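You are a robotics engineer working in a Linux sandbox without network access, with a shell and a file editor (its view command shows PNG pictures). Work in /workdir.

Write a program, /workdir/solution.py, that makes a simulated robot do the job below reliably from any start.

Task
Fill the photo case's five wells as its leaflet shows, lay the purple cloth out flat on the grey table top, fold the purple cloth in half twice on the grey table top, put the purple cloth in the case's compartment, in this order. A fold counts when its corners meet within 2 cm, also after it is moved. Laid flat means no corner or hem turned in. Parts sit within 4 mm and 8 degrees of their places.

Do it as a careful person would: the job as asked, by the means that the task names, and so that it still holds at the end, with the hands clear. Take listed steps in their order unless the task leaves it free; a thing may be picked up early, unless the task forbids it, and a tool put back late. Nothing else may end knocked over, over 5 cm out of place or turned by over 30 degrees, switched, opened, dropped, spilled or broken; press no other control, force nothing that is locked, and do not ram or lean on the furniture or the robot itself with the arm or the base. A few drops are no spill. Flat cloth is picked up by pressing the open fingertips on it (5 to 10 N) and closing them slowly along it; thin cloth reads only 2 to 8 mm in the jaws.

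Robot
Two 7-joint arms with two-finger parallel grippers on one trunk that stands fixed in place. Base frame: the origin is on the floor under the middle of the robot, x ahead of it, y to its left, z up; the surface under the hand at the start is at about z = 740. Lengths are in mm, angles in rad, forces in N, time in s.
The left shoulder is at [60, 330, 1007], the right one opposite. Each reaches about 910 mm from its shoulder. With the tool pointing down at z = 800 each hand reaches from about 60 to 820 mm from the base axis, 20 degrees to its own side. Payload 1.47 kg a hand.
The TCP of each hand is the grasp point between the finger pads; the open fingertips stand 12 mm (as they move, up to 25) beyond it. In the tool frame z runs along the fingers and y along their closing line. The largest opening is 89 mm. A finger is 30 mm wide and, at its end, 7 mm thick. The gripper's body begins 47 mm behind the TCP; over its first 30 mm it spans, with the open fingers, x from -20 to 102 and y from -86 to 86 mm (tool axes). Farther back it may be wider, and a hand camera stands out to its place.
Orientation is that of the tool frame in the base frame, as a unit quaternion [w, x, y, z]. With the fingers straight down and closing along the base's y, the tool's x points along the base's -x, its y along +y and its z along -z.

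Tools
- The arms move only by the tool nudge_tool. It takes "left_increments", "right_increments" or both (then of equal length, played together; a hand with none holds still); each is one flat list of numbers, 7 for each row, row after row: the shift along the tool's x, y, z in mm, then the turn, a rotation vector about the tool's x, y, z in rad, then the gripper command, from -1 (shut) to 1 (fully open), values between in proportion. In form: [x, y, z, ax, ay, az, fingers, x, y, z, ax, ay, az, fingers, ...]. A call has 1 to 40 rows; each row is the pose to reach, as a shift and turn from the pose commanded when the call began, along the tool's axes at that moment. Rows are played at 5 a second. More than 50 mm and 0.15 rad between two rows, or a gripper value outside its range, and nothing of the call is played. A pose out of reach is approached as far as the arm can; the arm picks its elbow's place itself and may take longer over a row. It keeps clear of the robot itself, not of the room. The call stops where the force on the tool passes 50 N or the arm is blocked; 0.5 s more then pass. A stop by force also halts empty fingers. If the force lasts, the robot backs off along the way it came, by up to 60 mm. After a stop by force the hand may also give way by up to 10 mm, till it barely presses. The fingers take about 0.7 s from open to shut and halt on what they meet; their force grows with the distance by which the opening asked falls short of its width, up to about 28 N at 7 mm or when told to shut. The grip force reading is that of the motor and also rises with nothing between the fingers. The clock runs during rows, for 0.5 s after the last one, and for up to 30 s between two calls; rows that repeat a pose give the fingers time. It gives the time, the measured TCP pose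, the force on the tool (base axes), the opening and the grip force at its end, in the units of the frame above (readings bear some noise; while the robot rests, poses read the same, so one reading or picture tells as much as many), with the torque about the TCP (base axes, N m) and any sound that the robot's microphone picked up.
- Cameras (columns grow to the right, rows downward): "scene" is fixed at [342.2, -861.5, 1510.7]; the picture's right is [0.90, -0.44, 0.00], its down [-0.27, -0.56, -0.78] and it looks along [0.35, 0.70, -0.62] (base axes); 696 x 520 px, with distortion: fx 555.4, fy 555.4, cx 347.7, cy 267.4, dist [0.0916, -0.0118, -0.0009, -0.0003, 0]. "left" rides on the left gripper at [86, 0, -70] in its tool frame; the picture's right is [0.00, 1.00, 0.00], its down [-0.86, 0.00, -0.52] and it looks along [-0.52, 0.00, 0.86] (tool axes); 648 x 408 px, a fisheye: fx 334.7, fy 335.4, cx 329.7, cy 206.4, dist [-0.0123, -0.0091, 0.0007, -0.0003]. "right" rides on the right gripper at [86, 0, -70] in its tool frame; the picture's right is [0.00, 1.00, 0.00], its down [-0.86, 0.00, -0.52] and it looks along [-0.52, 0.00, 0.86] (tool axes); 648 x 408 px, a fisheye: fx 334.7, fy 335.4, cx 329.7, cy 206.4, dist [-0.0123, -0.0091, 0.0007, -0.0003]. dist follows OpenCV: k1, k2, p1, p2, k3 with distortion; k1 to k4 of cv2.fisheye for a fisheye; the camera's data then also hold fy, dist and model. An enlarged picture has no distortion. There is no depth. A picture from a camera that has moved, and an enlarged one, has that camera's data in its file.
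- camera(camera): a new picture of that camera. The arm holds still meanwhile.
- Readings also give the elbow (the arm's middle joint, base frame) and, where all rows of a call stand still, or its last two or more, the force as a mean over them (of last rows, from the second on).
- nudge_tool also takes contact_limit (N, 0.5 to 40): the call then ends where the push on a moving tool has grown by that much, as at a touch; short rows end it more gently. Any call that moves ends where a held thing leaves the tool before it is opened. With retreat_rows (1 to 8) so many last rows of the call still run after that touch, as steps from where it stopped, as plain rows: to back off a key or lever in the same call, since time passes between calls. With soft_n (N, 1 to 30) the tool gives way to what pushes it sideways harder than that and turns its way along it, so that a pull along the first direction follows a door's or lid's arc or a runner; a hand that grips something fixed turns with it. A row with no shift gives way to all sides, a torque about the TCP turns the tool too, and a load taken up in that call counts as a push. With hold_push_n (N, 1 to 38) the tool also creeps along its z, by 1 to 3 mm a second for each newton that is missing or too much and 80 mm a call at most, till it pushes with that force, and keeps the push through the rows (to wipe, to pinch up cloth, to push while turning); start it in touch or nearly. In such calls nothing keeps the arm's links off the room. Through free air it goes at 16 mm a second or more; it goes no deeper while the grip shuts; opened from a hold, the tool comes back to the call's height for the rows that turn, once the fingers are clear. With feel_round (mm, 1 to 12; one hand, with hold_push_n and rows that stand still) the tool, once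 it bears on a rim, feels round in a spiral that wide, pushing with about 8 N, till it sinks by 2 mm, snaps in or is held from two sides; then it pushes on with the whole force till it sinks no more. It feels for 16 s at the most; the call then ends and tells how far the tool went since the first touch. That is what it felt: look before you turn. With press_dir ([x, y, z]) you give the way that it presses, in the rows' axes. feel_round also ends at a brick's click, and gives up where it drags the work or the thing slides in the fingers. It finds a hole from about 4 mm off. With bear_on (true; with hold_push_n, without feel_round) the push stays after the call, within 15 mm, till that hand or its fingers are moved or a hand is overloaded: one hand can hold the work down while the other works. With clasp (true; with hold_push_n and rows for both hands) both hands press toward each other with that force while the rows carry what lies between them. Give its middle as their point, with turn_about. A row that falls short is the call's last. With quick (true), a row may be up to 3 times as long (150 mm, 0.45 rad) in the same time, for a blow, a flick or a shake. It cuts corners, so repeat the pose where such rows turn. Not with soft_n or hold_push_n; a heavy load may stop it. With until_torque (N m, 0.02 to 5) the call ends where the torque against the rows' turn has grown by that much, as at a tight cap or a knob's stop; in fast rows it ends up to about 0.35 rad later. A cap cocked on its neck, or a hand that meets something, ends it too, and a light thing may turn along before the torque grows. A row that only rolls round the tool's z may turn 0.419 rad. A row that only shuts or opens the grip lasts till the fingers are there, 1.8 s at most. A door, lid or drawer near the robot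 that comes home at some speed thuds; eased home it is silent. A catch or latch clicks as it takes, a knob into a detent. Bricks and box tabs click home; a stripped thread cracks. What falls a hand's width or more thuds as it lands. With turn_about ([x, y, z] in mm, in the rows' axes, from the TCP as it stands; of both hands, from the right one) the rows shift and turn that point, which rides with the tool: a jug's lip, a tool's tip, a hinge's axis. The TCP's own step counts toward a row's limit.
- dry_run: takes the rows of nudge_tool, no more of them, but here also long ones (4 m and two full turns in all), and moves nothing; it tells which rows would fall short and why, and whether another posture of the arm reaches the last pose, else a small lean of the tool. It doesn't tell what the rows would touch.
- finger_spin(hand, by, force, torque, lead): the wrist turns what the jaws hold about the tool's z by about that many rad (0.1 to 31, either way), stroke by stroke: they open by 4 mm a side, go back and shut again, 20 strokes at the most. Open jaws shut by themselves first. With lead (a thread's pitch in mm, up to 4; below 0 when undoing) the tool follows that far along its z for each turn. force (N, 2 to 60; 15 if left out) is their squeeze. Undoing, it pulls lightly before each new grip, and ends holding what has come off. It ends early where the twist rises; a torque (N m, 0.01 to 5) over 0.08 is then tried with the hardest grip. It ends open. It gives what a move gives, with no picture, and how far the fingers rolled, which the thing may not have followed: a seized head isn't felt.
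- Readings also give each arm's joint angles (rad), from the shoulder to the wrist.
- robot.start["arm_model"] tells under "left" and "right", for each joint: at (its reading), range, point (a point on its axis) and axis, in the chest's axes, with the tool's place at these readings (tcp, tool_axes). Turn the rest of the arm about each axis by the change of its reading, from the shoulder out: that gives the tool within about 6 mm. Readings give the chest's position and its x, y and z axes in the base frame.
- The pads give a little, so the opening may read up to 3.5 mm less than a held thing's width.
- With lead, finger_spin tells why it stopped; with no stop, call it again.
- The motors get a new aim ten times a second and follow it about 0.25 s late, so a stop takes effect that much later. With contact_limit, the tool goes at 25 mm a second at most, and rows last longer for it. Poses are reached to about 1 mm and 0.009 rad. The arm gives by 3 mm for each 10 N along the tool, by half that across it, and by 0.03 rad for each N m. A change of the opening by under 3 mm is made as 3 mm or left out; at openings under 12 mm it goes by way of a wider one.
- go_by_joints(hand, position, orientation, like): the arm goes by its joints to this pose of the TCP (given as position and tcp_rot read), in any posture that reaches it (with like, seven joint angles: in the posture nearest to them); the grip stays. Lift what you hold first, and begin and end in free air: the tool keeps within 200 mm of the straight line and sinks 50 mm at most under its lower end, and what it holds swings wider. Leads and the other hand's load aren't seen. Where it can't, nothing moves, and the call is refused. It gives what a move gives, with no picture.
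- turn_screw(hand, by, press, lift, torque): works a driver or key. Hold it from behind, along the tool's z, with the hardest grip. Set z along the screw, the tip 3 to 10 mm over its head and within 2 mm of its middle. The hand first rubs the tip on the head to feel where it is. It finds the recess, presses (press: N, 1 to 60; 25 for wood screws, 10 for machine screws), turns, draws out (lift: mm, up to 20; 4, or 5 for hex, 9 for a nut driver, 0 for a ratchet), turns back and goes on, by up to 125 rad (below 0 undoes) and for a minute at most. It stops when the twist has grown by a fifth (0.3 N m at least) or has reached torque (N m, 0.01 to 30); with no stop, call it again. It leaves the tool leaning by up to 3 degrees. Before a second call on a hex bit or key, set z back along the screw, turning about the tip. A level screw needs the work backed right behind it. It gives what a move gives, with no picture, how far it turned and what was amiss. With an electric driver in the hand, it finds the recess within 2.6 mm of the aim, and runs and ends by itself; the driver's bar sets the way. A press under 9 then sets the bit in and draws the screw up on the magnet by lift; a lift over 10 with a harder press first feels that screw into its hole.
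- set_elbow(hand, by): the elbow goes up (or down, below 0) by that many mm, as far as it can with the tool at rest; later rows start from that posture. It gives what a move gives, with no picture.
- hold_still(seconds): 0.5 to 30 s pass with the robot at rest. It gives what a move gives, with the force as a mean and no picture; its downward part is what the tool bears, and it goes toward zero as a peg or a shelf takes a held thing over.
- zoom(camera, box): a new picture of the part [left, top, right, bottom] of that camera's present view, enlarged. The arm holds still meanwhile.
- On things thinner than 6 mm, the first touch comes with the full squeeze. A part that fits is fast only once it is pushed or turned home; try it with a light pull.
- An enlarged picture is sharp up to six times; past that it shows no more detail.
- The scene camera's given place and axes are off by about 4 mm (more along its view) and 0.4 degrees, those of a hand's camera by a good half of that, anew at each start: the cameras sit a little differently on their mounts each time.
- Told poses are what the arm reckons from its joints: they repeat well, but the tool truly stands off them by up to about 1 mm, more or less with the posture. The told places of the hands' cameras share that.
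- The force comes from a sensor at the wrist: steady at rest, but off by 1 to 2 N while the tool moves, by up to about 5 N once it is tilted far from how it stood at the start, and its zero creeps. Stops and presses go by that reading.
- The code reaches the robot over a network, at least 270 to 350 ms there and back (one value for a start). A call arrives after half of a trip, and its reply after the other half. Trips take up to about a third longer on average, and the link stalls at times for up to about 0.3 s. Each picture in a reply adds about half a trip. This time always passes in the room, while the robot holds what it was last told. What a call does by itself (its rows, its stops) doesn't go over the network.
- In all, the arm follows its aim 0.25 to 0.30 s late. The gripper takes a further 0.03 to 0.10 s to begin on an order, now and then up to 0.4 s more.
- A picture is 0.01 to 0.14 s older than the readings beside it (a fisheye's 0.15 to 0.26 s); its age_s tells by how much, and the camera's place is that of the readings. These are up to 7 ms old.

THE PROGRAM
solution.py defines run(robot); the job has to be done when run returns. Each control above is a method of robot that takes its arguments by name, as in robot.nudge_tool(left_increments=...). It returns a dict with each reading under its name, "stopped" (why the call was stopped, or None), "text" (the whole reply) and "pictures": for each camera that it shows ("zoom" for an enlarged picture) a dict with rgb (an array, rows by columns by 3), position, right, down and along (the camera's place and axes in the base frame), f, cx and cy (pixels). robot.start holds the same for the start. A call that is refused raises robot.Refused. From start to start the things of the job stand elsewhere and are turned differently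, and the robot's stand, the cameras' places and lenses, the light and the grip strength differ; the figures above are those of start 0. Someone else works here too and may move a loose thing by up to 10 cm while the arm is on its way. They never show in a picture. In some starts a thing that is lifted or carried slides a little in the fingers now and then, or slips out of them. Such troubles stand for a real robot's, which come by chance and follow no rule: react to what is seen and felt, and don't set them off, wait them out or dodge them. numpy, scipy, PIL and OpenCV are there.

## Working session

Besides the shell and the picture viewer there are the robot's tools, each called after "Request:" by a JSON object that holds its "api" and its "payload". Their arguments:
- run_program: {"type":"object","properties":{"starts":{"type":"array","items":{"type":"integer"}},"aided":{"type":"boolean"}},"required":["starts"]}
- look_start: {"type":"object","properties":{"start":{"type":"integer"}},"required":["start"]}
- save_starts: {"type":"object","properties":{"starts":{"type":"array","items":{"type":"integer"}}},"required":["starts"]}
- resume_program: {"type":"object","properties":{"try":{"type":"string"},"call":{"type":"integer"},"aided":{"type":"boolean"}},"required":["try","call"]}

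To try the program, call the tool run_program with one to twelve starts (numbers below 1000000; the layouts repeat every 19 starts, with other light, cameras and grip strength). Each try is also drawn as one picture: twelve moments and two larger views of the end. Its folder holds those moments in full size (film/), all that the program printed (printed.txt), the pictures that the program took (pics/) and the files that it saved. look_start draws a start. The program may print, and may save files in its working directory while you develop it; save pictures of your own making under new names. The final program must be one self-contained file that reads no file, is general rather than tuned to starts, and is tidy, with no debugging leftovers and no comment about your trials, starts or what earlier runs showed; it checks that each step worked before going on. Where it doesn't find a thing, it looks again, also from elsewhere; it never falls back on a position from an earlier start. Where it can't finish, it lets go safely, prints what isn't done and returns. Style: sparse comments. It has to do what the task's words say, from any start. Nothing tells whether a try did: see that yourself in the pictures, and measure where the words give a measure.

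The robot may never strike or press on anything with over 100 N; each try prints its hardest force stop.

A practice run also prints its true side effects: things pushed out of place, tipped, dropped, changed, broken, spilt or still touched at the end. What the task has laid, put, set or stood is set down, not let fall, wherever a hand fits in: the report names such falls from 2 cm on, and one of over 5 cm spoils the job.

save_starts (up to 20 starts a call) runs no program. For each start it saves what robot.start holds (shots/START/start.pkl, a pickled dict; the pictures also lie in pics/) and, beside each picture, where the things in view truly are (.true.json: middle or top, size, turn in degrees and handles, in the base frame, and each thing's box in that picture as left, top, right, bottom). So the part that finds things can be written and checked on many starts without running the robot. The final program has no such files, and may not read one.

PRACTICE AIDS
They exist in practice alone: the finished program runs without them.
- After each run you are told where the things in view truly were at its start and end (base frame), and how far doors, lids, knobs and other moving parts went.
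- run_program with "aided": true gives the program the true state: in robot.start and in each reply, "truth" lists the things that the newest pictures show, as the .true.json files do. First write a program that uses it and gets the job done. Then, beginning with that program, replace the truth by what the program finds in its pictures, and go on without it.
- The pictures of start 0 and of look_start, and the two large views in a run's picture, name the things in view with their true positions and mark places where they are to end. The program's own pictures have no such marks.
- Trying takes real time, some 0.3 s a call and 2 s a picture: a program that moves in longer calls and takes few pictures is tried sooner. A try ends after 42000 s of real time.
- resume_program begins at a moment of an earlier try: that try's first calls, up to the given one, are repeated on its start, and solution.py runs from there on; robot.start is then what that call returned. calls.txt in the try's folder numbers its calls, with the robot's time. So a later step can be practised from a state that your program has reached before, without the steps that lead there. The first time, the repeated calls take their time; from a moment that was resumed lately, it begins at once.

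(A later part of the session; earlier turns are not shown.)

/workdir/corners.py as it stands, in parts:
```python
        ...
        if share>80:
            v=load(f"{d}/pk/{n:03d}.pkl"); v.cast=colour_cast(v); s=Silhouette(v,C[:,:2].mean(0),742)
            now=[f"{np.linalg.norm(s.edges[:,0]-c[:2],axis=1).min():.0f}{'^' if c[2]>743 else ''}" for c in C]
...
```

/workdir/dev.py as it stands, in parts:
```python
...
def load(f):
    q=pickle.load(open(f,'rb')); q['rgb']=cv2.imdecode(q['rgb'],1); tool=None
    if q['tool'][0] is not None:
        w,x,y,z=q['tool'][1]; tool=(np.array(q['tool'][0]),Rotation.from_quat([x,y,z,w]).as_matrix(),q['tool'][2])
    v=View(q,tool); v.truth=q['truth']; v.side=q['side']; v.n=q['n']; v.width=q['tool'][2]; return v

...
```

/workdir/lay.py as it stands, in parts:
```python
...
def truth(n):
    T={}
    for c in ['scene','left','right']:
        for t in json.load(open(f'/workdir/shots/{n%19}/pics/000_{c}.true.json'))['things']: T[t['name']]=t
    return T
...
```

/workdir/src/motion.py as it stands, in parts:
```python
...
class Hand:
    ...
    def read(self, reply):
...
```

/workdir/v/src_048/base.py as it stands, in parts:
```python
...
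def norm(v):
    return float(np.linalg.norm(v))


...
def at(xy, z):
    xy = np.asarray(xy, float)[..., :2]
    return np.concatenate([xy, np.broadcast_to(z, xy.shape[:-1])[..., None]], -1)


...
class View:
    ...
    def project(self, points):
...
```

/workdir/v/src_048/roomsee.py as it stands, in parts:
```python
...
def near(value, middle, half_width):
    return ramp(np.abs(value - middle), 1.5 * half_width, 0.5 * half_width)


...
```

```bash
cd /workdir && cat surveys.py story.py exp.py; python3 story.py '053*'; python3 surveys.py '053_start102' 330 0 12
```

```text
"""surveys.py RUNGLOB size [first last]: one row per start"""
exec(open('dev.py').read())
rows=[]; S=int(sys.argv[2]); sl=slice(*map(int,sys.argv[3:5])) if len(sys.argv)>4 else slice(int(sys.argv[3]),None) if len(sys.argv)>3 else slice(None)
for d in sorted(sum((glob.glob(f'runs/{g}') for g in sys.argv[1].split(',')),[]),key=lambda d:(d[5:8],int(d.split('start')[-1]))):
    ims=[]; L=open(d+'/log.txt').read().split('\n')
    for a,l in zip(L,L[1:]):
        if not l.startswith('survey'): continue
        v=load(f"{d}/pk/{int(a[1:a.index(']')]):03d}.pkl")
        c=v.on_plane(v.size/2,742)[:2]; r=max(norm(v.on_plane(v.size*[0,.5],742)[:2]-c),150)
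        g=np.linspace(r,-r,2*S); P=at(np.dstack(np.meshgrid(c[0]+g,c[1]+g,indexing='ij')),742)
        im=cv2.remap(v.rgb[:,:,::-1].copy(),np.float32(v.project(P)),None,cv2.INTER_LINEAR); im=np.uint8(255*(im/255)**0.8)
        if 'purple cloth' in v.truth:
            for q in v.truth['purple cloth']['own_corners']: cv2.circle(im,(int(S-(q[1]-c[1])/r*S),int(S-(q[0]-c[0])/r*S)),4,(0,255,0),-1)
        im=cv2.resize(im,(S,S),interpolation=cv2.INTER_AREA); cv2.putText(im,f"{d.split('start')[-1]}:{v.n}",(2,12),0,.45,(0,0,255),1); ims.append(im)
    rows.append(ims[sl])
n=max(map(len,rows)); rows=[r+[np.zeros((S,S,3),np.uint8)]*(n-len(r)) for r in rows]
cv2.imwrite('v/a.png',np.hstack([np.vstack(r) for r in rows]) if len(rows)>n else np.vstack([np.hstack(r) for r in rows]))
"""one line per survey: story.py GLOB"""
import re,glob,sys,numpy as np
for d in sorted(glob.glob('runs/'+sys.argv[1])):
    print('==',d); act=''; n=t=0; T=open(d+'/log.txt').read().split('\n'); out=[]
    for i,l in enumerate(T):
        m=re.match(r'\[(\d+)\].*real=[\d.]+/(\d+)',l)
        if m: n,t=int(m[1]),int(m[2])//60
        if 'left the tool' in l or 'leaves the tool' in l: act+='!slip'
        if l.startswith('  neat'): act+=l.split()[1][0]
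        if l.startswith('  span'): act+='(%d)'%float(l.split()[1])
        if l.startswith('  iron'): act+='i' if 'True' in l else 'x'
        if l.startswith('  diagonals'): act+='d'
        if l.startswith('  snag'): act+='!snag'
        if 'REARRANGE' in l: act+='!RE'
        if l.startswith('PHASE'): act+={'PHASE fold the cloth':'F1','PHASE fold the cloth again':'F2','PHASE again':'AGAIN'}.get(l,'STOW' if 'put' in l else '')
        if l.startswith(('  pinched','  lifted','  scooped')) and act.startswith(('F2','STOW')) or l.startswith('  w ') and act.startswith('F2'): act+=l.split(None,1)[1].replace(' ','')
        if l.startswith(('SUCCESS','STOPPED')): out.append(l)
        if l.startswith('survey'):
            sh=float(l.split(']')[1].split()[0]); c=T[i+1]; C=np.array(eval(c[8:c.index(']]')+2])); D=eval(c[c.index(' d ')+3:])
            s=f'{n}/{t}m {act} {sh:.0f}'
            if sh>85: s+=' z'+','.join(str(z-741) for z in C[:,2])+f' {D[4]},{D[5]}'
            elif act.startswith('F1'): s+=f' pairs{sorted(D)[:2]}'
            elif act.startswith(('F2','STOW')): s+=f' max{max(D)}'
            out.append(s); act=''
    print(' | '.join(out))
exec(open('/workdir/dev.py').read())
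def variant():
    L=open('/workdir/v/queue').read().split('\n'); open('/workdir/v/queue','w').write('\n'.join(L[1:])); say('VARIANT',L[0]); return eval(L[0])
def tcp(xy,h,rot,w=0): return at(xy,740+h+14*abs(rot[2,0]))-tip_length(w)*rot[:,2]
def pinch2(b,T,w,F=8,step=7):
    b.follow({h:[(tcp(p,70,R,w),R,w)] for h,(p,R) in T.items()},settle=0)
    b.follow({h:[(tcp(p,z,R,w),R,w) for z in (30,10,4,1,-1)] for h,(p,R) in T.items()},speed=150)
    b.play({h:[(h.pos,h.rot,o) for o in list(np.linspace(w,16,5))+[0,0]] for h in T},hold_push_n=F)
def closeup(b,h): return b.zoom(h,h.pos+25*h.rot[:,2],55)
def overview(b,c,r=230):
    L,R=b.left,b.right; y=bearing(L.rot[:,1])-90; y=np.clip(round((y%360)/90)*90,90,270)
    p,Q=cam_pose(at(c-30*heading(y),1150),y,-15)
    b.follow({L:[(p,Q,89)],R:[([400,-230,950],tool_axes(bearing(R.rot[:,1])-90),None)]}); b.zoom(L,at(c,740),r); return b.api.cloth()

def draglay(b,hands,ends,rots,d,hang,extra,h1=4,speed=150,pics=()):
    """ends: xy of tips when laid"""
    prof=[(hang+extra,hang+20),(hang+extra-50,hang-25),(hang-30,hang-35),(0,h1)]
    P={h:[(tcp(ends[h]-d*s,z,rots[h]),rots[h],None) for s,z in prof] for h in hands}
    b.follow({h:[(h.pos+[0,0,hang+20],None,None),P[h][0]] for h in hands},speed=speed,settle=3); b.api.cloth()
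    for h in pics: b.look(h)
    b.follow({h:P[h][1:] for h in hands},speed=speed,settle=0); b.api.cloth()
== runs/053_start100
141/6m !slip 22 | 158/11m s(194) 51 | 175/15m s(377) 47 | 195/19m s(224) 66 | 212/24m s(312) 69 | 227/29m s(309) 69 | 242/32m s(288) 97 z0,0,0,21 475,452 | 250/33m i 98 z0,0,0,14 473,464 | 264/36m O 97 z0,17,23,0 460,468 | 288/38m iiii 98 z0,17,10,0 475,478 | 292/38m  99 z0,17,10,0 475,478 | 305/40m d 95 z0,17,12,0 487,460 | 320/43m s 94 z0,15,10,0 487,450 | 333/44m ii 94 z0,16,20,0 480,467 | 348/49m  29 | 366/53m s(338) 60 | 385/57m s(283) 92 z0,8,11,0 473,434 | 394/58m i 96 z0,11,11,0 472,442 | 408/61m O 88 z5,16,24,16 441,422 | 424/64m s 85 z5,16,23,16 431,410 | 439/68m O(290) 78 | 456/72m s(291) 93 z0,13,-1,8 475,408 | 470/73m ii 93 z0,15,-20,8 470,423 | 486/78m O(285) 92 z23,0,0,12 442,418 | 509/80m iiii 87 z5,0,0,12 440,426 | 524/83m s 97 z18,0,0,14 473,442 | 532/84m i 99 z12,0,0,17 478,454 | 547/87m O 88 z6,1,3,0 438,398 | STOPPED CAP
== runs/053_start102
153/7m  21 | 171/12m s(230) 48 | 187/16m s(328) 50 | 204/21m s(292) 49 | 219/26m s(352) 49 | 235/31m s(291) 92 z0,0,0,12 472,446 | 251/33m s 96 z0,0,0,15 474,461 | 266/37m s(309) 91 z1,0,0,14 467,442 | 274/38m i 80 | 289/41m s(277) 96 z0,1,0,15 459,469 | 297/41m i 97 z0,1,0,15 474,469 | 311/44m s 93 z0,0,0,15 469,449 | 321/45m i 91 z-11,-9,0,15 463,445 | 336/49m s(281) 96 z0,1,0,12 458,467 | 350/51m s 93 z14,0,0,12 447,462 | 359/52m i 93 z14,0,0,9 447,472 | 373/55m s 95 z11,0,-1,9 458,461 | 381/56m i 95 z10,0,-1,9 458,466 | 397/60m s 91 z14,0,0,9 435,456 | 405/61m i 93 z10,0,0,9 433,453 | 421/64m O(278) 93 z0,4,15,12 438,459 | 446/67m iiii 95 z0,6,15,8 433,466 | 461/71m s 93 z8,5,19,5 444,460 | 476/72m ii 86 z-23,-29,19,8 439,452 | 491/76m s(268) 93 z8,-1,14,9 445,438 | 499/77m i 94 z-1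,0,14,9 443,464 | 514/81m O(261) 83 | 530/84m s(292) 82 | 545/88m s(271) 82 | STOPPED CAP
== runs/053_start86
133/6m  18 | 152/13m s(157) 41 | 175/17m s(320) 46 | 190/21m s(168) 87 z0,0,0,4 319,364 | 206/26m O(269) 77 | 221/30m s(280) 82 | 237/34m s(254) 93 z0,0,1,0 419,412 | 255/36m iii 99 z0,0,6,9 480,440 | 270/39m s(305) 100 z0,3,5,14 484,454 | 273/39m  100 z0,3,5,14 484,454 | 284/41m d 99 z0,0,5,10 469,473 | 300/43m F1 51 pairs[1, 8] | 320/49m F2[5.6,2.0][2.0,2.0] 45 max328 | 337/52m AGAIN 28 | 355/56m s(227) 42 | 370/61m s(186) 55 | 386/65m s(320) 72 | 397/68m s 70 | 412/72m s(237) 73 | 433/76m s(291)!RE 43 | 449/79m s(308) 65 | 467/83m  30 | 482/86m s(268) 61 | STOPPED CAP
== runs/053_start87
156/8m  25 | 175/13m s(320) 59 | 187/15m s!slip 60 | 202/18m s(307) 97 z0,0,0,5 490,453 | 205/19m  97 z0,0,0,5 490,453 | 218/20m d 97 z0,0,0,5 473,482 | 233/23m F1 50 pairs[2, 5] | 251/29m F2[5.3,2.4][2.0,2.4] 45 max329 | 268/32m AGAIN 32 | 285/36m s(334) 60 | 302/40m s(259) 93 z3,0,0,2 450,419 | 320/42m iii 96 z3,0,0,5 446,427 | 335/46m s(283) 87 z24,12,0,12 450,383 | 349/49m s 99 z6,0,0,22 477,434 | 357/50m i 100 z6,0,0,15 479,443 | 372/53m O(279) 99 z2,15,8,0 480,445 | 396/55m iiii 101 z0,16,6,0 484,458 | 410/59m O 91 z8,0,14,30 444,430 | 434/61m iiii 100 z7,0,1,11 486,459 | 448/65m s 100 z7,0,3,12 484,465 | 464/69m dF1 50 | 484/74m F2[2.0,2.0][2.0,2.0] 48 max342 | 501/78m F2[0.0,2.4] 46 max341 | 518/82m AGAIN 41 | 533/86m s(228) 73 | STOPPED CAP
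== runs/053_start88
177/9m  21 | 195/13m s(287) 59 | 214/16m s(299) 99 z0,24,0,0 488,458 | 228/19m s 99 z0,19,0,0 486,462 | 242/23m s 101 z0,11,0,0 486,474 | 256/24m i 100 z0,5,-13,0 482,483 | 265/24m  100 z0,5,-13,0 482,483 | 276/25m d 96 z0,6,-17,0 486,466 | 294/29m s 100 z0,7,0,0 489,477 | 308/32m F1 51 pairs[3, 15] | 326/36m F2[5.9,1.8][2.1,1.8] 45 max315 | 346/40m AGAIN 29 | 363/45m s(281) 44 | 379/49m s(297) 59 | 399/53m s(287) 98 z4,5,13,0 474,465 | 407/54m i 100 z5,5,7,0 477,477 | 422/57m dF1 50 | 440/63m F2[7.7,2.8][3.5,2.8][3.5,2.8] 25 max19 | 462/65m STOW3.1 25 max14 | SUCCESS | 483/66m AGAIN 27 | 500/72m  22 | 517/78m s(181) 23 | 535/83m s(207) 29 | 555/89m s(296) 48 | STOPPED CAP
== runs/053_start89
180/8m  21 | 201/14m s(275) 35 | 216/17m s(292) 97 z0,0,0,0 486,462 | 233/21m s 100 z0,0,0,0 488,470 | 236/21m  100 z0,0,0,0 488,470 | 247/22m d 102 z0,0,0,0 482,486 | 261/25m F1 51 pairs[1, 2] | 283/31m F2[6.8,3.2][6.4,3.2][6.4,3.2] 25 max17 | 303/34m STOW3.2 25 max10 | SUCCESS | 318/34m AGAIN 26 | 337/39m  33 | 352/44m s(228) 49 | 371/48m s(175) 83 | 386/52m s 100 z0,0,0,0 477,472 | 396/52m i 101 z0,0,0,0 483,472 | 407/53m d 101 z0,0,0,0 472,488 | 421/57m F1 51 pairs[1, 5] | 443/63m F2[6.8,2.8][3.2,2.8][3.2,2.8] 26 max13 | 461/65m STOW2.8 26 max10 | SUCCESS | 471/66m AGAIN 27 | 490/71m  33 | 506/75m s(293) 64 | 521/80m s(233) 98 z0,22,12,6 468,453 | 530/80m i 99 z0,22,12,6 476,453 | 545/84m s(291) 81 | 560/88m s(294) 96 z19,0,0,4 468,424 | 568/88m xi 97 z19,0,0,4 475,424 | STOPPED CAP
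== runs/053_start90
132/6m !slip 21 | 150/11m s(426) 34 | 165/14m s(236) 56 | 180/18m s(250) 94 z7,0,0,0 410,470 | 188/19m i 94 z9,0,0,0 416,467 | 202/22m s 100 z0,0,0,0 483,476 | 205/22m  100 z0,0,0,0 483,476 | 216/23m d 100 z0,-2,0,0 474,487 | 230/27m F1 51 pairs[2, 5] | 250/31m F2[3.5,2.9][3.5,2.9][3.5,2.9] 26 max20 | 270/34m STOW2.9 25 max9 | SUCCESS | 282/34m AGAIN 26 | 298/39m  33 | 314/43m s(303) 71 | 334/46m s(304) 101 z0,0,0,0 484,474 | 345/47m d 102 z0,0,0,0 480,487 | 359/50m F1 51 pairs[1, 6] | 379/54m F2[3.8,2.9][3.8,2.9][3.5,2.9] 25 max12 | 401/56m STOW3.2 26 max9 | SUCCESS | 408/57m AGAIN 27 | 423/62m  26 | 442/67m s(244) 33 | 459/72m s(330) 32 | 479/77m s(304) 49 | 494/81m s(272) 56 | 509/85m s(289) 100 z8,4,12,12 472,457 | 520/86m d 101 z8,3,13,11 466,472 | 534/88m F1 51 pairs[8, 16] | STOPPED CAP
== runs/053_start91
139/6m  26 | 157/10m s(313) 31 | 173/14m s(248) 33 | 191/17m s(288) 23 | 208/22m s(351) 27 | 223/27m s(251) 68 | 239/30m s(294) 97 z0,0,4,0 462,470 | 253/33m s 96 z0,0,5,0 465,468 | 268/36m s 101 z-1,0,8,0 487,480 | 272/36m  101 z-1,0,8,0 487,480 | 284/37m d 100 z0,0,8,0 475,490 | 299/40m F1 51 pairs[4, 7] | 319/45m F2[4.8,2.0][2.0,2.0] 43 max322 | 337/49m AGAIN 35 | 352/53m s(324) 90 z0,0,0,0 412,458 | 372/54m iii 98 z0,0,0,0 444,471 | 386/58m O 101 z7,15,15,15 475,470 | 411/60m iiii 102 z4,11,5,12 484,478 | 425/63m dF1 51 | 445/68m F2[7.2,2.4][3.2,2.4][3.2,2.4] 26 max31 | 463/71m STOW2.8 26 max26 | STOPPED the case was not found
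== runs/053_start92
130/6m  20 | 148/10m s(317) 38 | 168/14m s(229) 55 | 187/17m s(272) 99 z0,0,0,0 484,437 | 190/17m x 99 z0,0,0,0 484,437 | 205/20m s 101 z0,0,0,2 490,476 | 209/20m  101 z0,0,0,2 490,476 | 223/21m d 102 z0,0,0,0 483,487 | 238/25m F1 51 pairs[2, 3] | 258/30m F2[2.1,2.5][2.1,2.5] 50 max341 | 276/34m F2[4.8,6.1][2.1,6.1] 48 max324 | 294/38m F2[2.1,5.1][2.1,5.1] 48 max327 | 311/41m AGAIN 37 | 326/46m s(347) 58 | 343/50m s(314) 22 | 360/53m  20 | 377/59m s(193) 43 | 392/64m s(375) 58 | 409/68m s(285) 93 z0,0,0,-1 472,451 | 425/71m s 100 z8,0,0,0 482,474 | 436/72m d 101 z7,0,0,0 475,488 | 450/75m F1 50 pairs[4, 12] | 471/80m F2[2.9,2.1][2.5,2.1][2.5,2.1] 26 max33 | 487/84m AGAIN 40 | 506/88m s(304) 44 | STOPPED CAP
== runs/053_start93
149/7m  25 | 167/12m s(221) 44 | 184/16m s(367) 43 | 200/20m s(224) 74 | 215/25m s(292) 97 z6,0,0,6 469,467 | 230/29m s 102 z12,0,0,0 483,479 | 233/29m  102 z12,0,0,0 483,479 | 244/30m d 101 z10,0,0,0 471,487 | 259/33m F1 51 pairs[1, 6] | 278/36m F2[2.1,2.1][2.1,2.1] 46 max327 | 295/40m AGAIN 32 | 312/46m s(408) 60 | 328/50m s(289) 97 z21,0,1,17 466,452 | 336/51m i 98 z13,0,1,17 482,452 | 350/54m s 99 z14,0,0,7 480,461 | 362/55m d 99 z15,0,0,3 465,482 | 376/57m F1 50 pairs[2, 6] | 396/62m F2[6.9,2.1][3.2,2.1][3.2,2.1] 26 max18 | 414/64m STOW2.1 25 max11 | STOPPED the case was not found
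== runs/053_start95
139/6m  24 | 156/11m s(160) 47 | 173/14m s(320) 55 | 188/18m s(337) 59 | 204/22m s(193) 85 | 221/26m s(201) 82 | 238/30m s(324) 84 | 254/34m s(315) 83 | 271/38m s(308) 83 | 287/40m s 99 z0,15,0,10 482,437 | 295/41m i 100 z0,5,0,10 482,462 | 298/41m  100 z0,5,0,10 482,462 | 309/42m d 100 z0,7,0,10 474,476 | 323/45m F1 51 pairs[12, 41] | 343/49m F2[1.9,2.9][1.9,2.9] 49 max334 | 361/53m F2[1.9,6.5][1.9,6.5] 49 max334 | 379/58m F2[6.0,6.5][1.9,6.5] 48 max335 | 397/62m F2[7.2,3.1][2.4,3.1] 49 max336 | 415/68m F2[6.8,3.1][2.4,2.9] 49 max334 | 433/73m F2[2.4,6.5][2.4,6.5] 45 max316 | 452/77m AGAIN 38 | 469/82m s(305) 48 | 484/86m s(319) 75 | 499/89m s(270) 96 z6,0,0,0 454,460 | STOPPED CAP
== runs/053_start98
159/7m  20 | 177/13m s(182) 13 | 194/16m  22 | 211/21m s(230) 43 | 226/27m s(321) 44 | 242/31m s(225) 76 | 259/34m s(251) 89 z5,0,0,0 474,343 | 274/38m s(258) 83 | 291/42m s(300) 65 | 307/47m s(298) 65 | 322/51m s(308) 67 | 338/54m  51 | 356/59m s(317) 62 | 371/63m s(175) 78 | 387/67m s(311) 98 z6,15,14,9 470,455 | 395/68m i 99 z6,3,14,9 470,471 | 398/68m  99 z6,3,14,9 470,471 | 417/71m dF1!RE 50 | 438/78m F2[5.9,2.1][3.8,2.1][3.5,2.1] 25 max24 | 462/81m STOW2.8 23 max37 | 480/84m STOWAGAIN[0.7] 25 max33 | STOPPED CAP
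```

```bash
cd /workdir && cat > grid.py <<'EOF'
"""grid.py cols: re-tile v/a.png (one row of square tiles) into several rows"""
import cv2,sys,numpy as np
im=cv2.imread('v/a.png'); S=int(sys.argv[2]) if len(sys.argv)>2 else min(im.shape[:2]); c=int(sys.argv[1])
T=[im[y:y+S,x:x+S] for y in range(0,im.shape[0],S) for x in range(0,im.shape[1],S)]; T=[t for t in T if t.any()]
T+=[0*T[0]]*(-len(T)%c); cv2.imwrite('v/a.png',np.vstack([np.hstack(T[i:i+c]) for i in range(0,len(T),c)]))
EOF
python3 surveys.py '053_start102' 400 0 16; python3 grid.py 4
```

```text
(no output)
```

View /workdir/v/a.png

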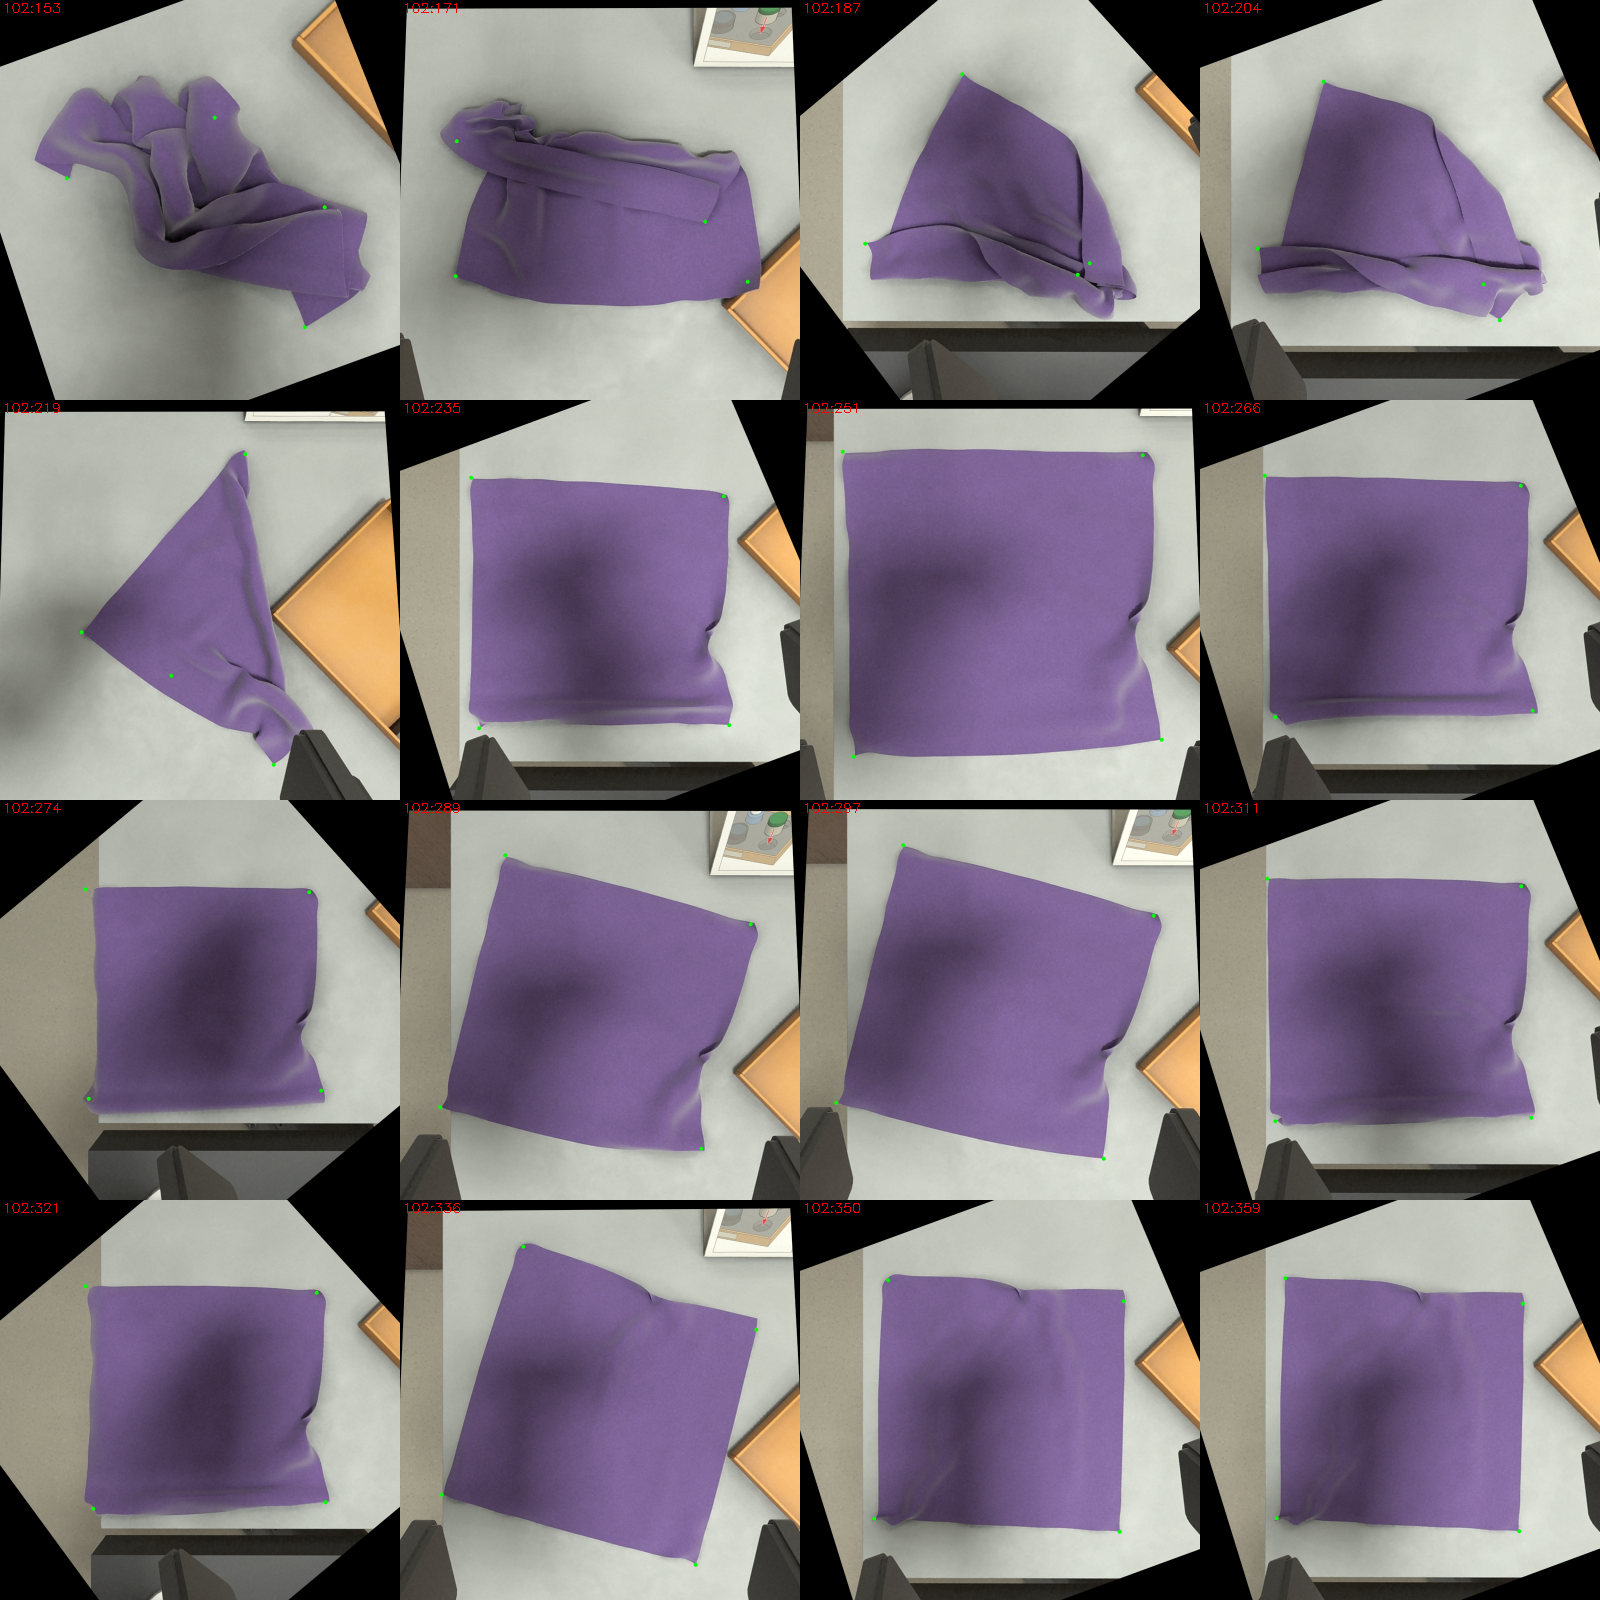

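```bash
cd /workdir && python3 surveys.py '053*' 500 0 1; python3 grid.py 4 500; cp v/a.png v/b.png; python3 surveys.py '047*' 500 0 1; python3 grid.py 4 500
```

```text
(no output)
```

View /workdir/v/b.png

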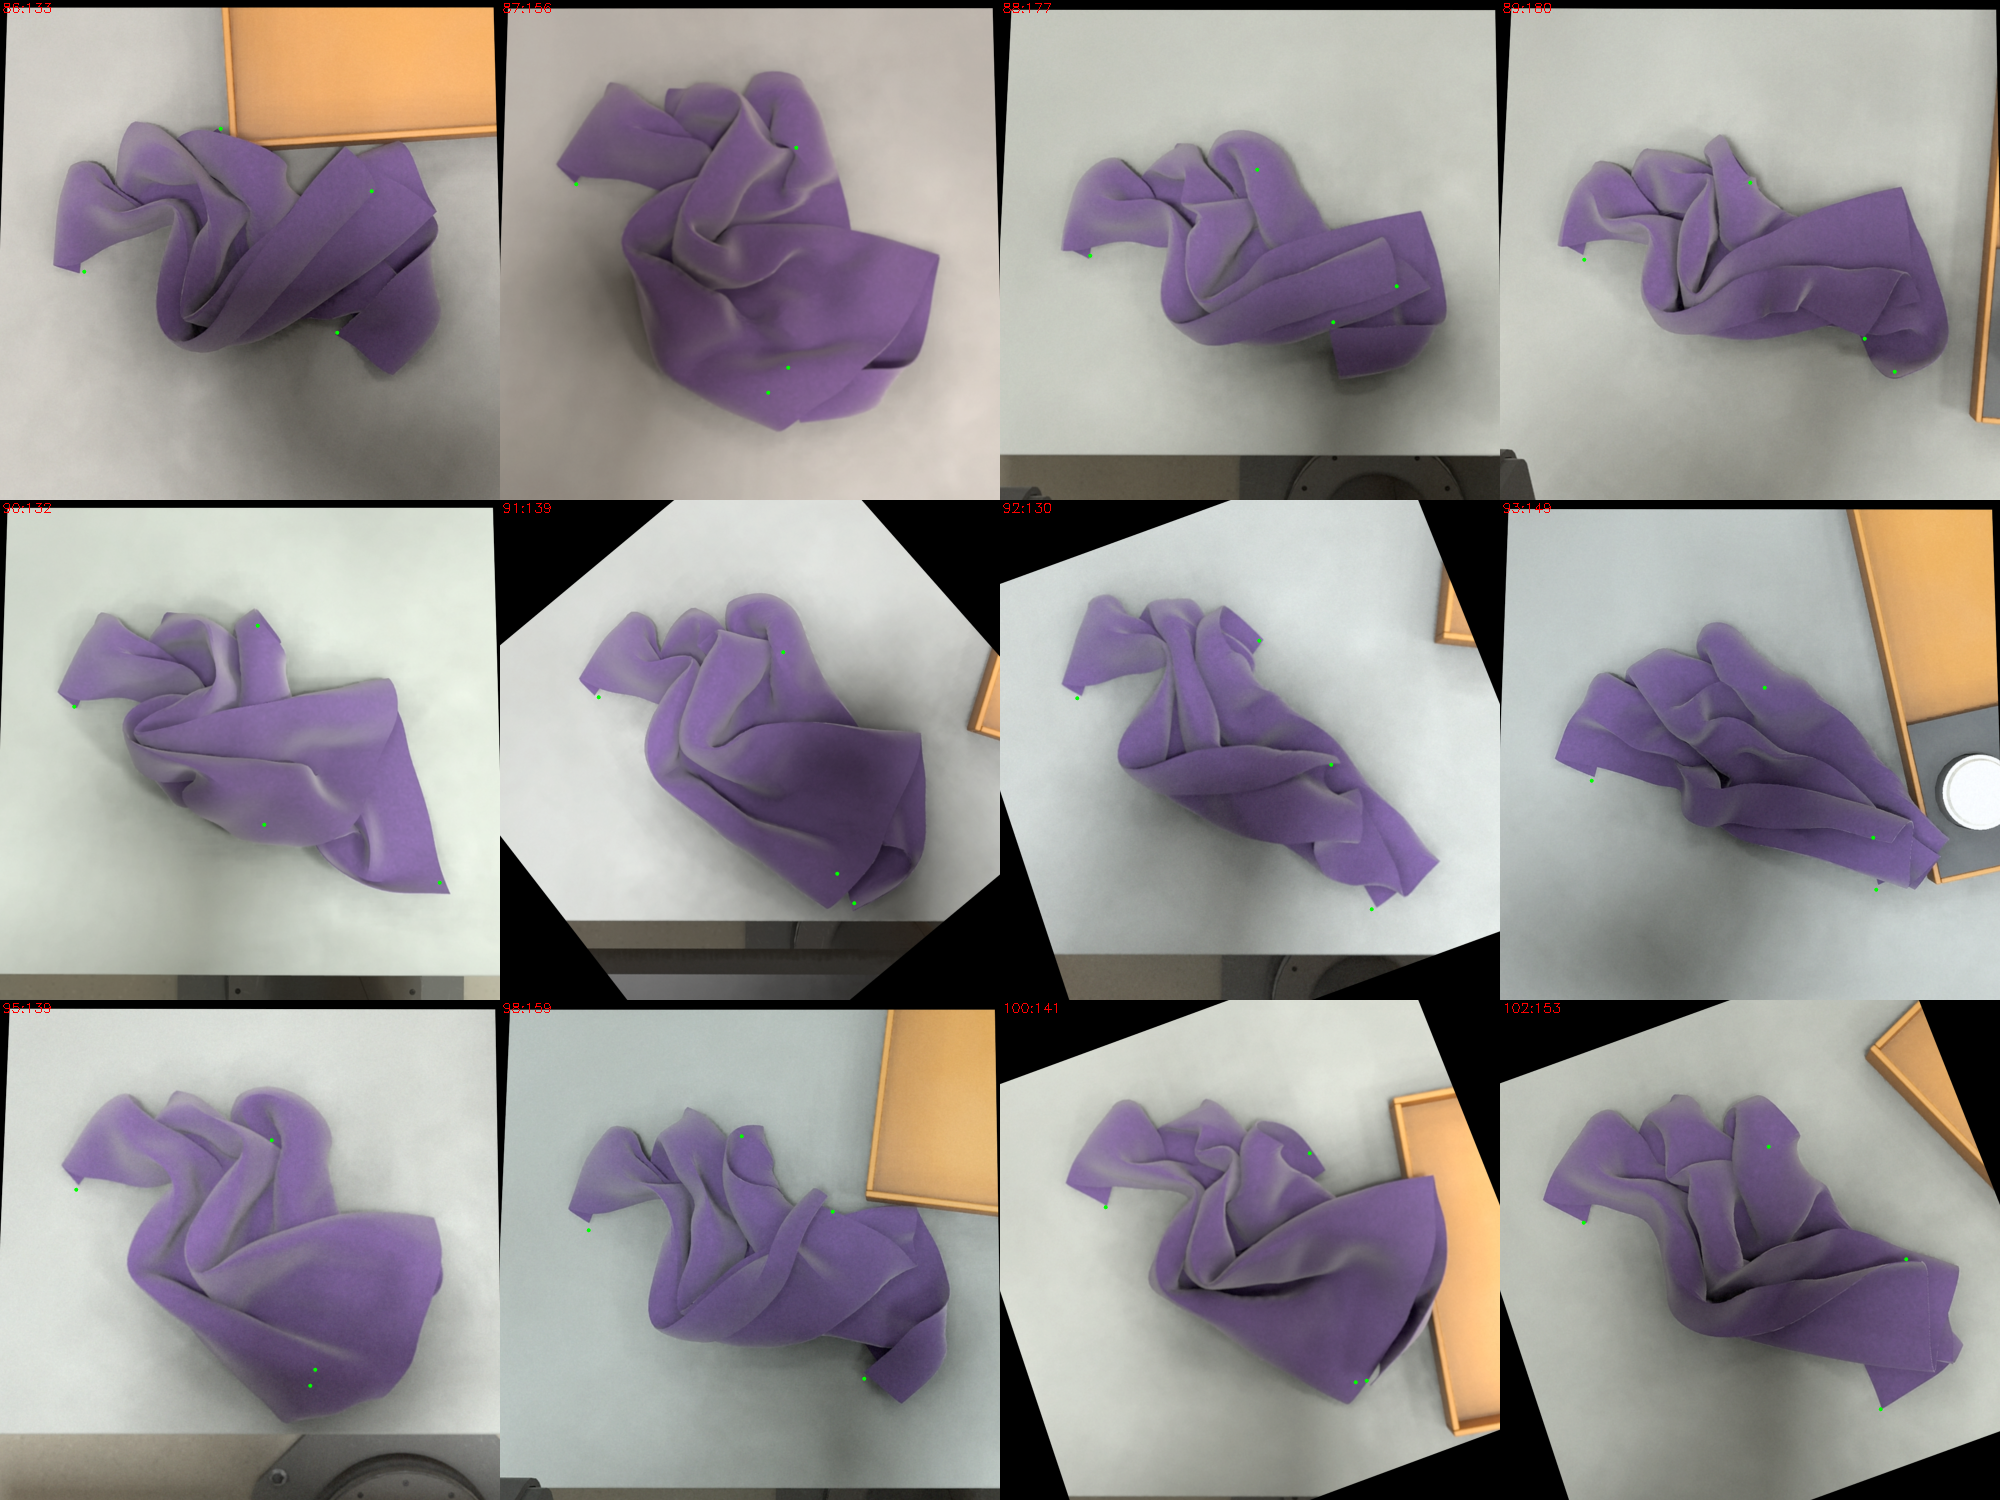

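```bash
cd /workdir
cat > mkset.py <<'EOF'
"""collect surveys with the pinch that followed and the next share -> v/set.pkl"""
exec(open('dev.py').read())
import re
say=lambda *a:0
out=[]
for d in sorted(sum((glob.glob(f'runs/{g}*') for g in sys.argv[1:]),[])):
    if not os.path.exists(d+'/log.txt'): continue
    L=open(d+'/log.txt').read().split('\n'); prev=None; k=0
    for a,l in zip(L,L[1:]):
        if l.startswith('survey'):
            n=int(a[1:a.index(']')]); c=np.array(eval(l[7:l.index(']')+1])); sh=float(l.split(']')[1].split()[0])
            if prev: prev['next']=sh
            v=load(f'{d}/pk/{n:03d}.pkl')
            prev=dict(d=d,n=n,k=k,c=c,share=sh,C=np.array(v.truth['purple cloth']['own_corners']),spots=None,span=None,w=None,fold=False); out.append(prev); k+=1
        elif prev and l.startswith('  way') and prev['spots'] is None:
            prev['spots']=np.array([s[1] for s in eval(l[l.index('[('):l.index(')]')+2])])
        elif prev and l.startswith('  span'): prev['span']=float(l.split()[1])
        elif prev and l.startswith('  lifted'): prev['w']=eval(l[9:])
        elif prev and l.startswith('PHASE fold'): prev['fold']=True
pickle.dump(out,open('v/set.pkl','wb')); print(len(out))
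EOF
python3 mkset.py 041 047 048 053; python3 - <<'EOF'
import pickle,numpy as np,collections
S=pickle.load(open('/workdir/v/set.pkl','rb')); T=collections.defaultdict(list)
for s in S:
    if s['spots'] is None or len(s['spots'])<2 or 'next' not in s or s['share']>85 or s['fold'] or s['span'] is None: continue
    D=np.linalg.norm(s['spots'][:,None]-s['C'][None,:,:2],axis=2); near=[set(np.flatnonzero(r<48)) for r in D]
    adj=any((a-b)%2 for a in near[0] for b in near[1]); key=(tuple(sorted(map(len,near))),adj)
    T[key].append((s['share'],s['next']))
for k,v in sorted(T.items()): v=np.array(v); print(k,len(v),'from',v[:,0].mean().round(),'to',np.percentile(v[:,1],[10,25,50,75,90]).round())
EOF
```

```text
759
((0, 0), False) 16 from 35.0 to [39. 44. 47. 56. 94.]
((0, 1), False) 69 from 41.0 to [30. 41. 55. 72. 83.]
((0, 2), False) 10 from 26.0 to [26. 28. 42. 59. 62.]
((1, 1), False) 17 from 34.0 to [26. 32. 40. 46. 56.]
((1, 1), True) 96 from 55.0 to [48. 69. 91. 96. 98.]
((1, 2), True) 17 from 36.0 to [41. 49. 51. 63. 80.]
((2, 2), True) 1 from 23.0 to [29. 29. 29. 29. 29.]
```

```bash
cd /workdir && cat > seq.py <<'EOF'
"""seq.py 'cond' size cols: surveys of v/set.pkl with true corners (numbered) and pinches (red)"""
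exec(open('dev.py').read())
S=[s for s in pickle.load(open('v/set.pkl','rb')) if eval(sys.argv[1],globals(),dict(dict(next=0),**s))]; Z=int(sys.argv[2]); cols=int(sys.argv[3]); print(len(S))
def tile(s,Z,marks=()):
    v=load(f"{s['d']}/pk/{s['n']:03d}.pkl"); c=s['c']; r=250
    g=np.linspace(r,-r,2*Z); P=at(np.dstack(np.meshgrid(c[0]+g,c[1]+g,indexing='ij')),742)
    im=cv2.remap(v.rgb[:,:,::-1].copy(),np.float32(v.project(P)),None,cv2.INTER_LINEAR); im=cv2.resize(np.uint8(255*(im/255)**0.7),(Z,Z),interpolation=cv2.INTER_AREA)
    px=lambda q:(int(Z/2*(1-(q[1]-c[1])/r)),int(Z/2*(1-(q[0]-c[0])/r)))
    for i,q in enumerate(s['C']): cv2.circle(im,px(q),2,(0,255,0),-1); cv2.putText(im,str(i),np.add(px(q),[3,-3]),0,.4,(0,160,0),1)
    for q in s['spots'] if s['spots'] is not None else []: cv2.circle(im,px(q),5,(0,0,255),2)
    for q in marks: cv2.circle(im,px(q),8,(0,255,255),2)
    cv2.putText(im,f"{s['d'][6:8]}_{s['d'].split('start')[-1]}:{s['n']} {s['share']:.0f}>{s.get('next',0):.0f} {s['span']} {s['w']}",(2,12),0,.42,(0,0,255),1); return im
T=[tile(s,Z) for s in S[:30]]; T+=[0*T[0]]*(-len(T)%cols); cv2.imwrite('v/a.png',np.vstack([np.hstack(T[i:i+cols]) for i in range(0,len(T),cols)]))
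EOF
python3 seq.py "'053' in d and 0<k<6 and share<85 and not fold and int(d.split('start')[1]) in (86,87,88,89,90,91,92,93,95)" 340 6
```

```text
25
```

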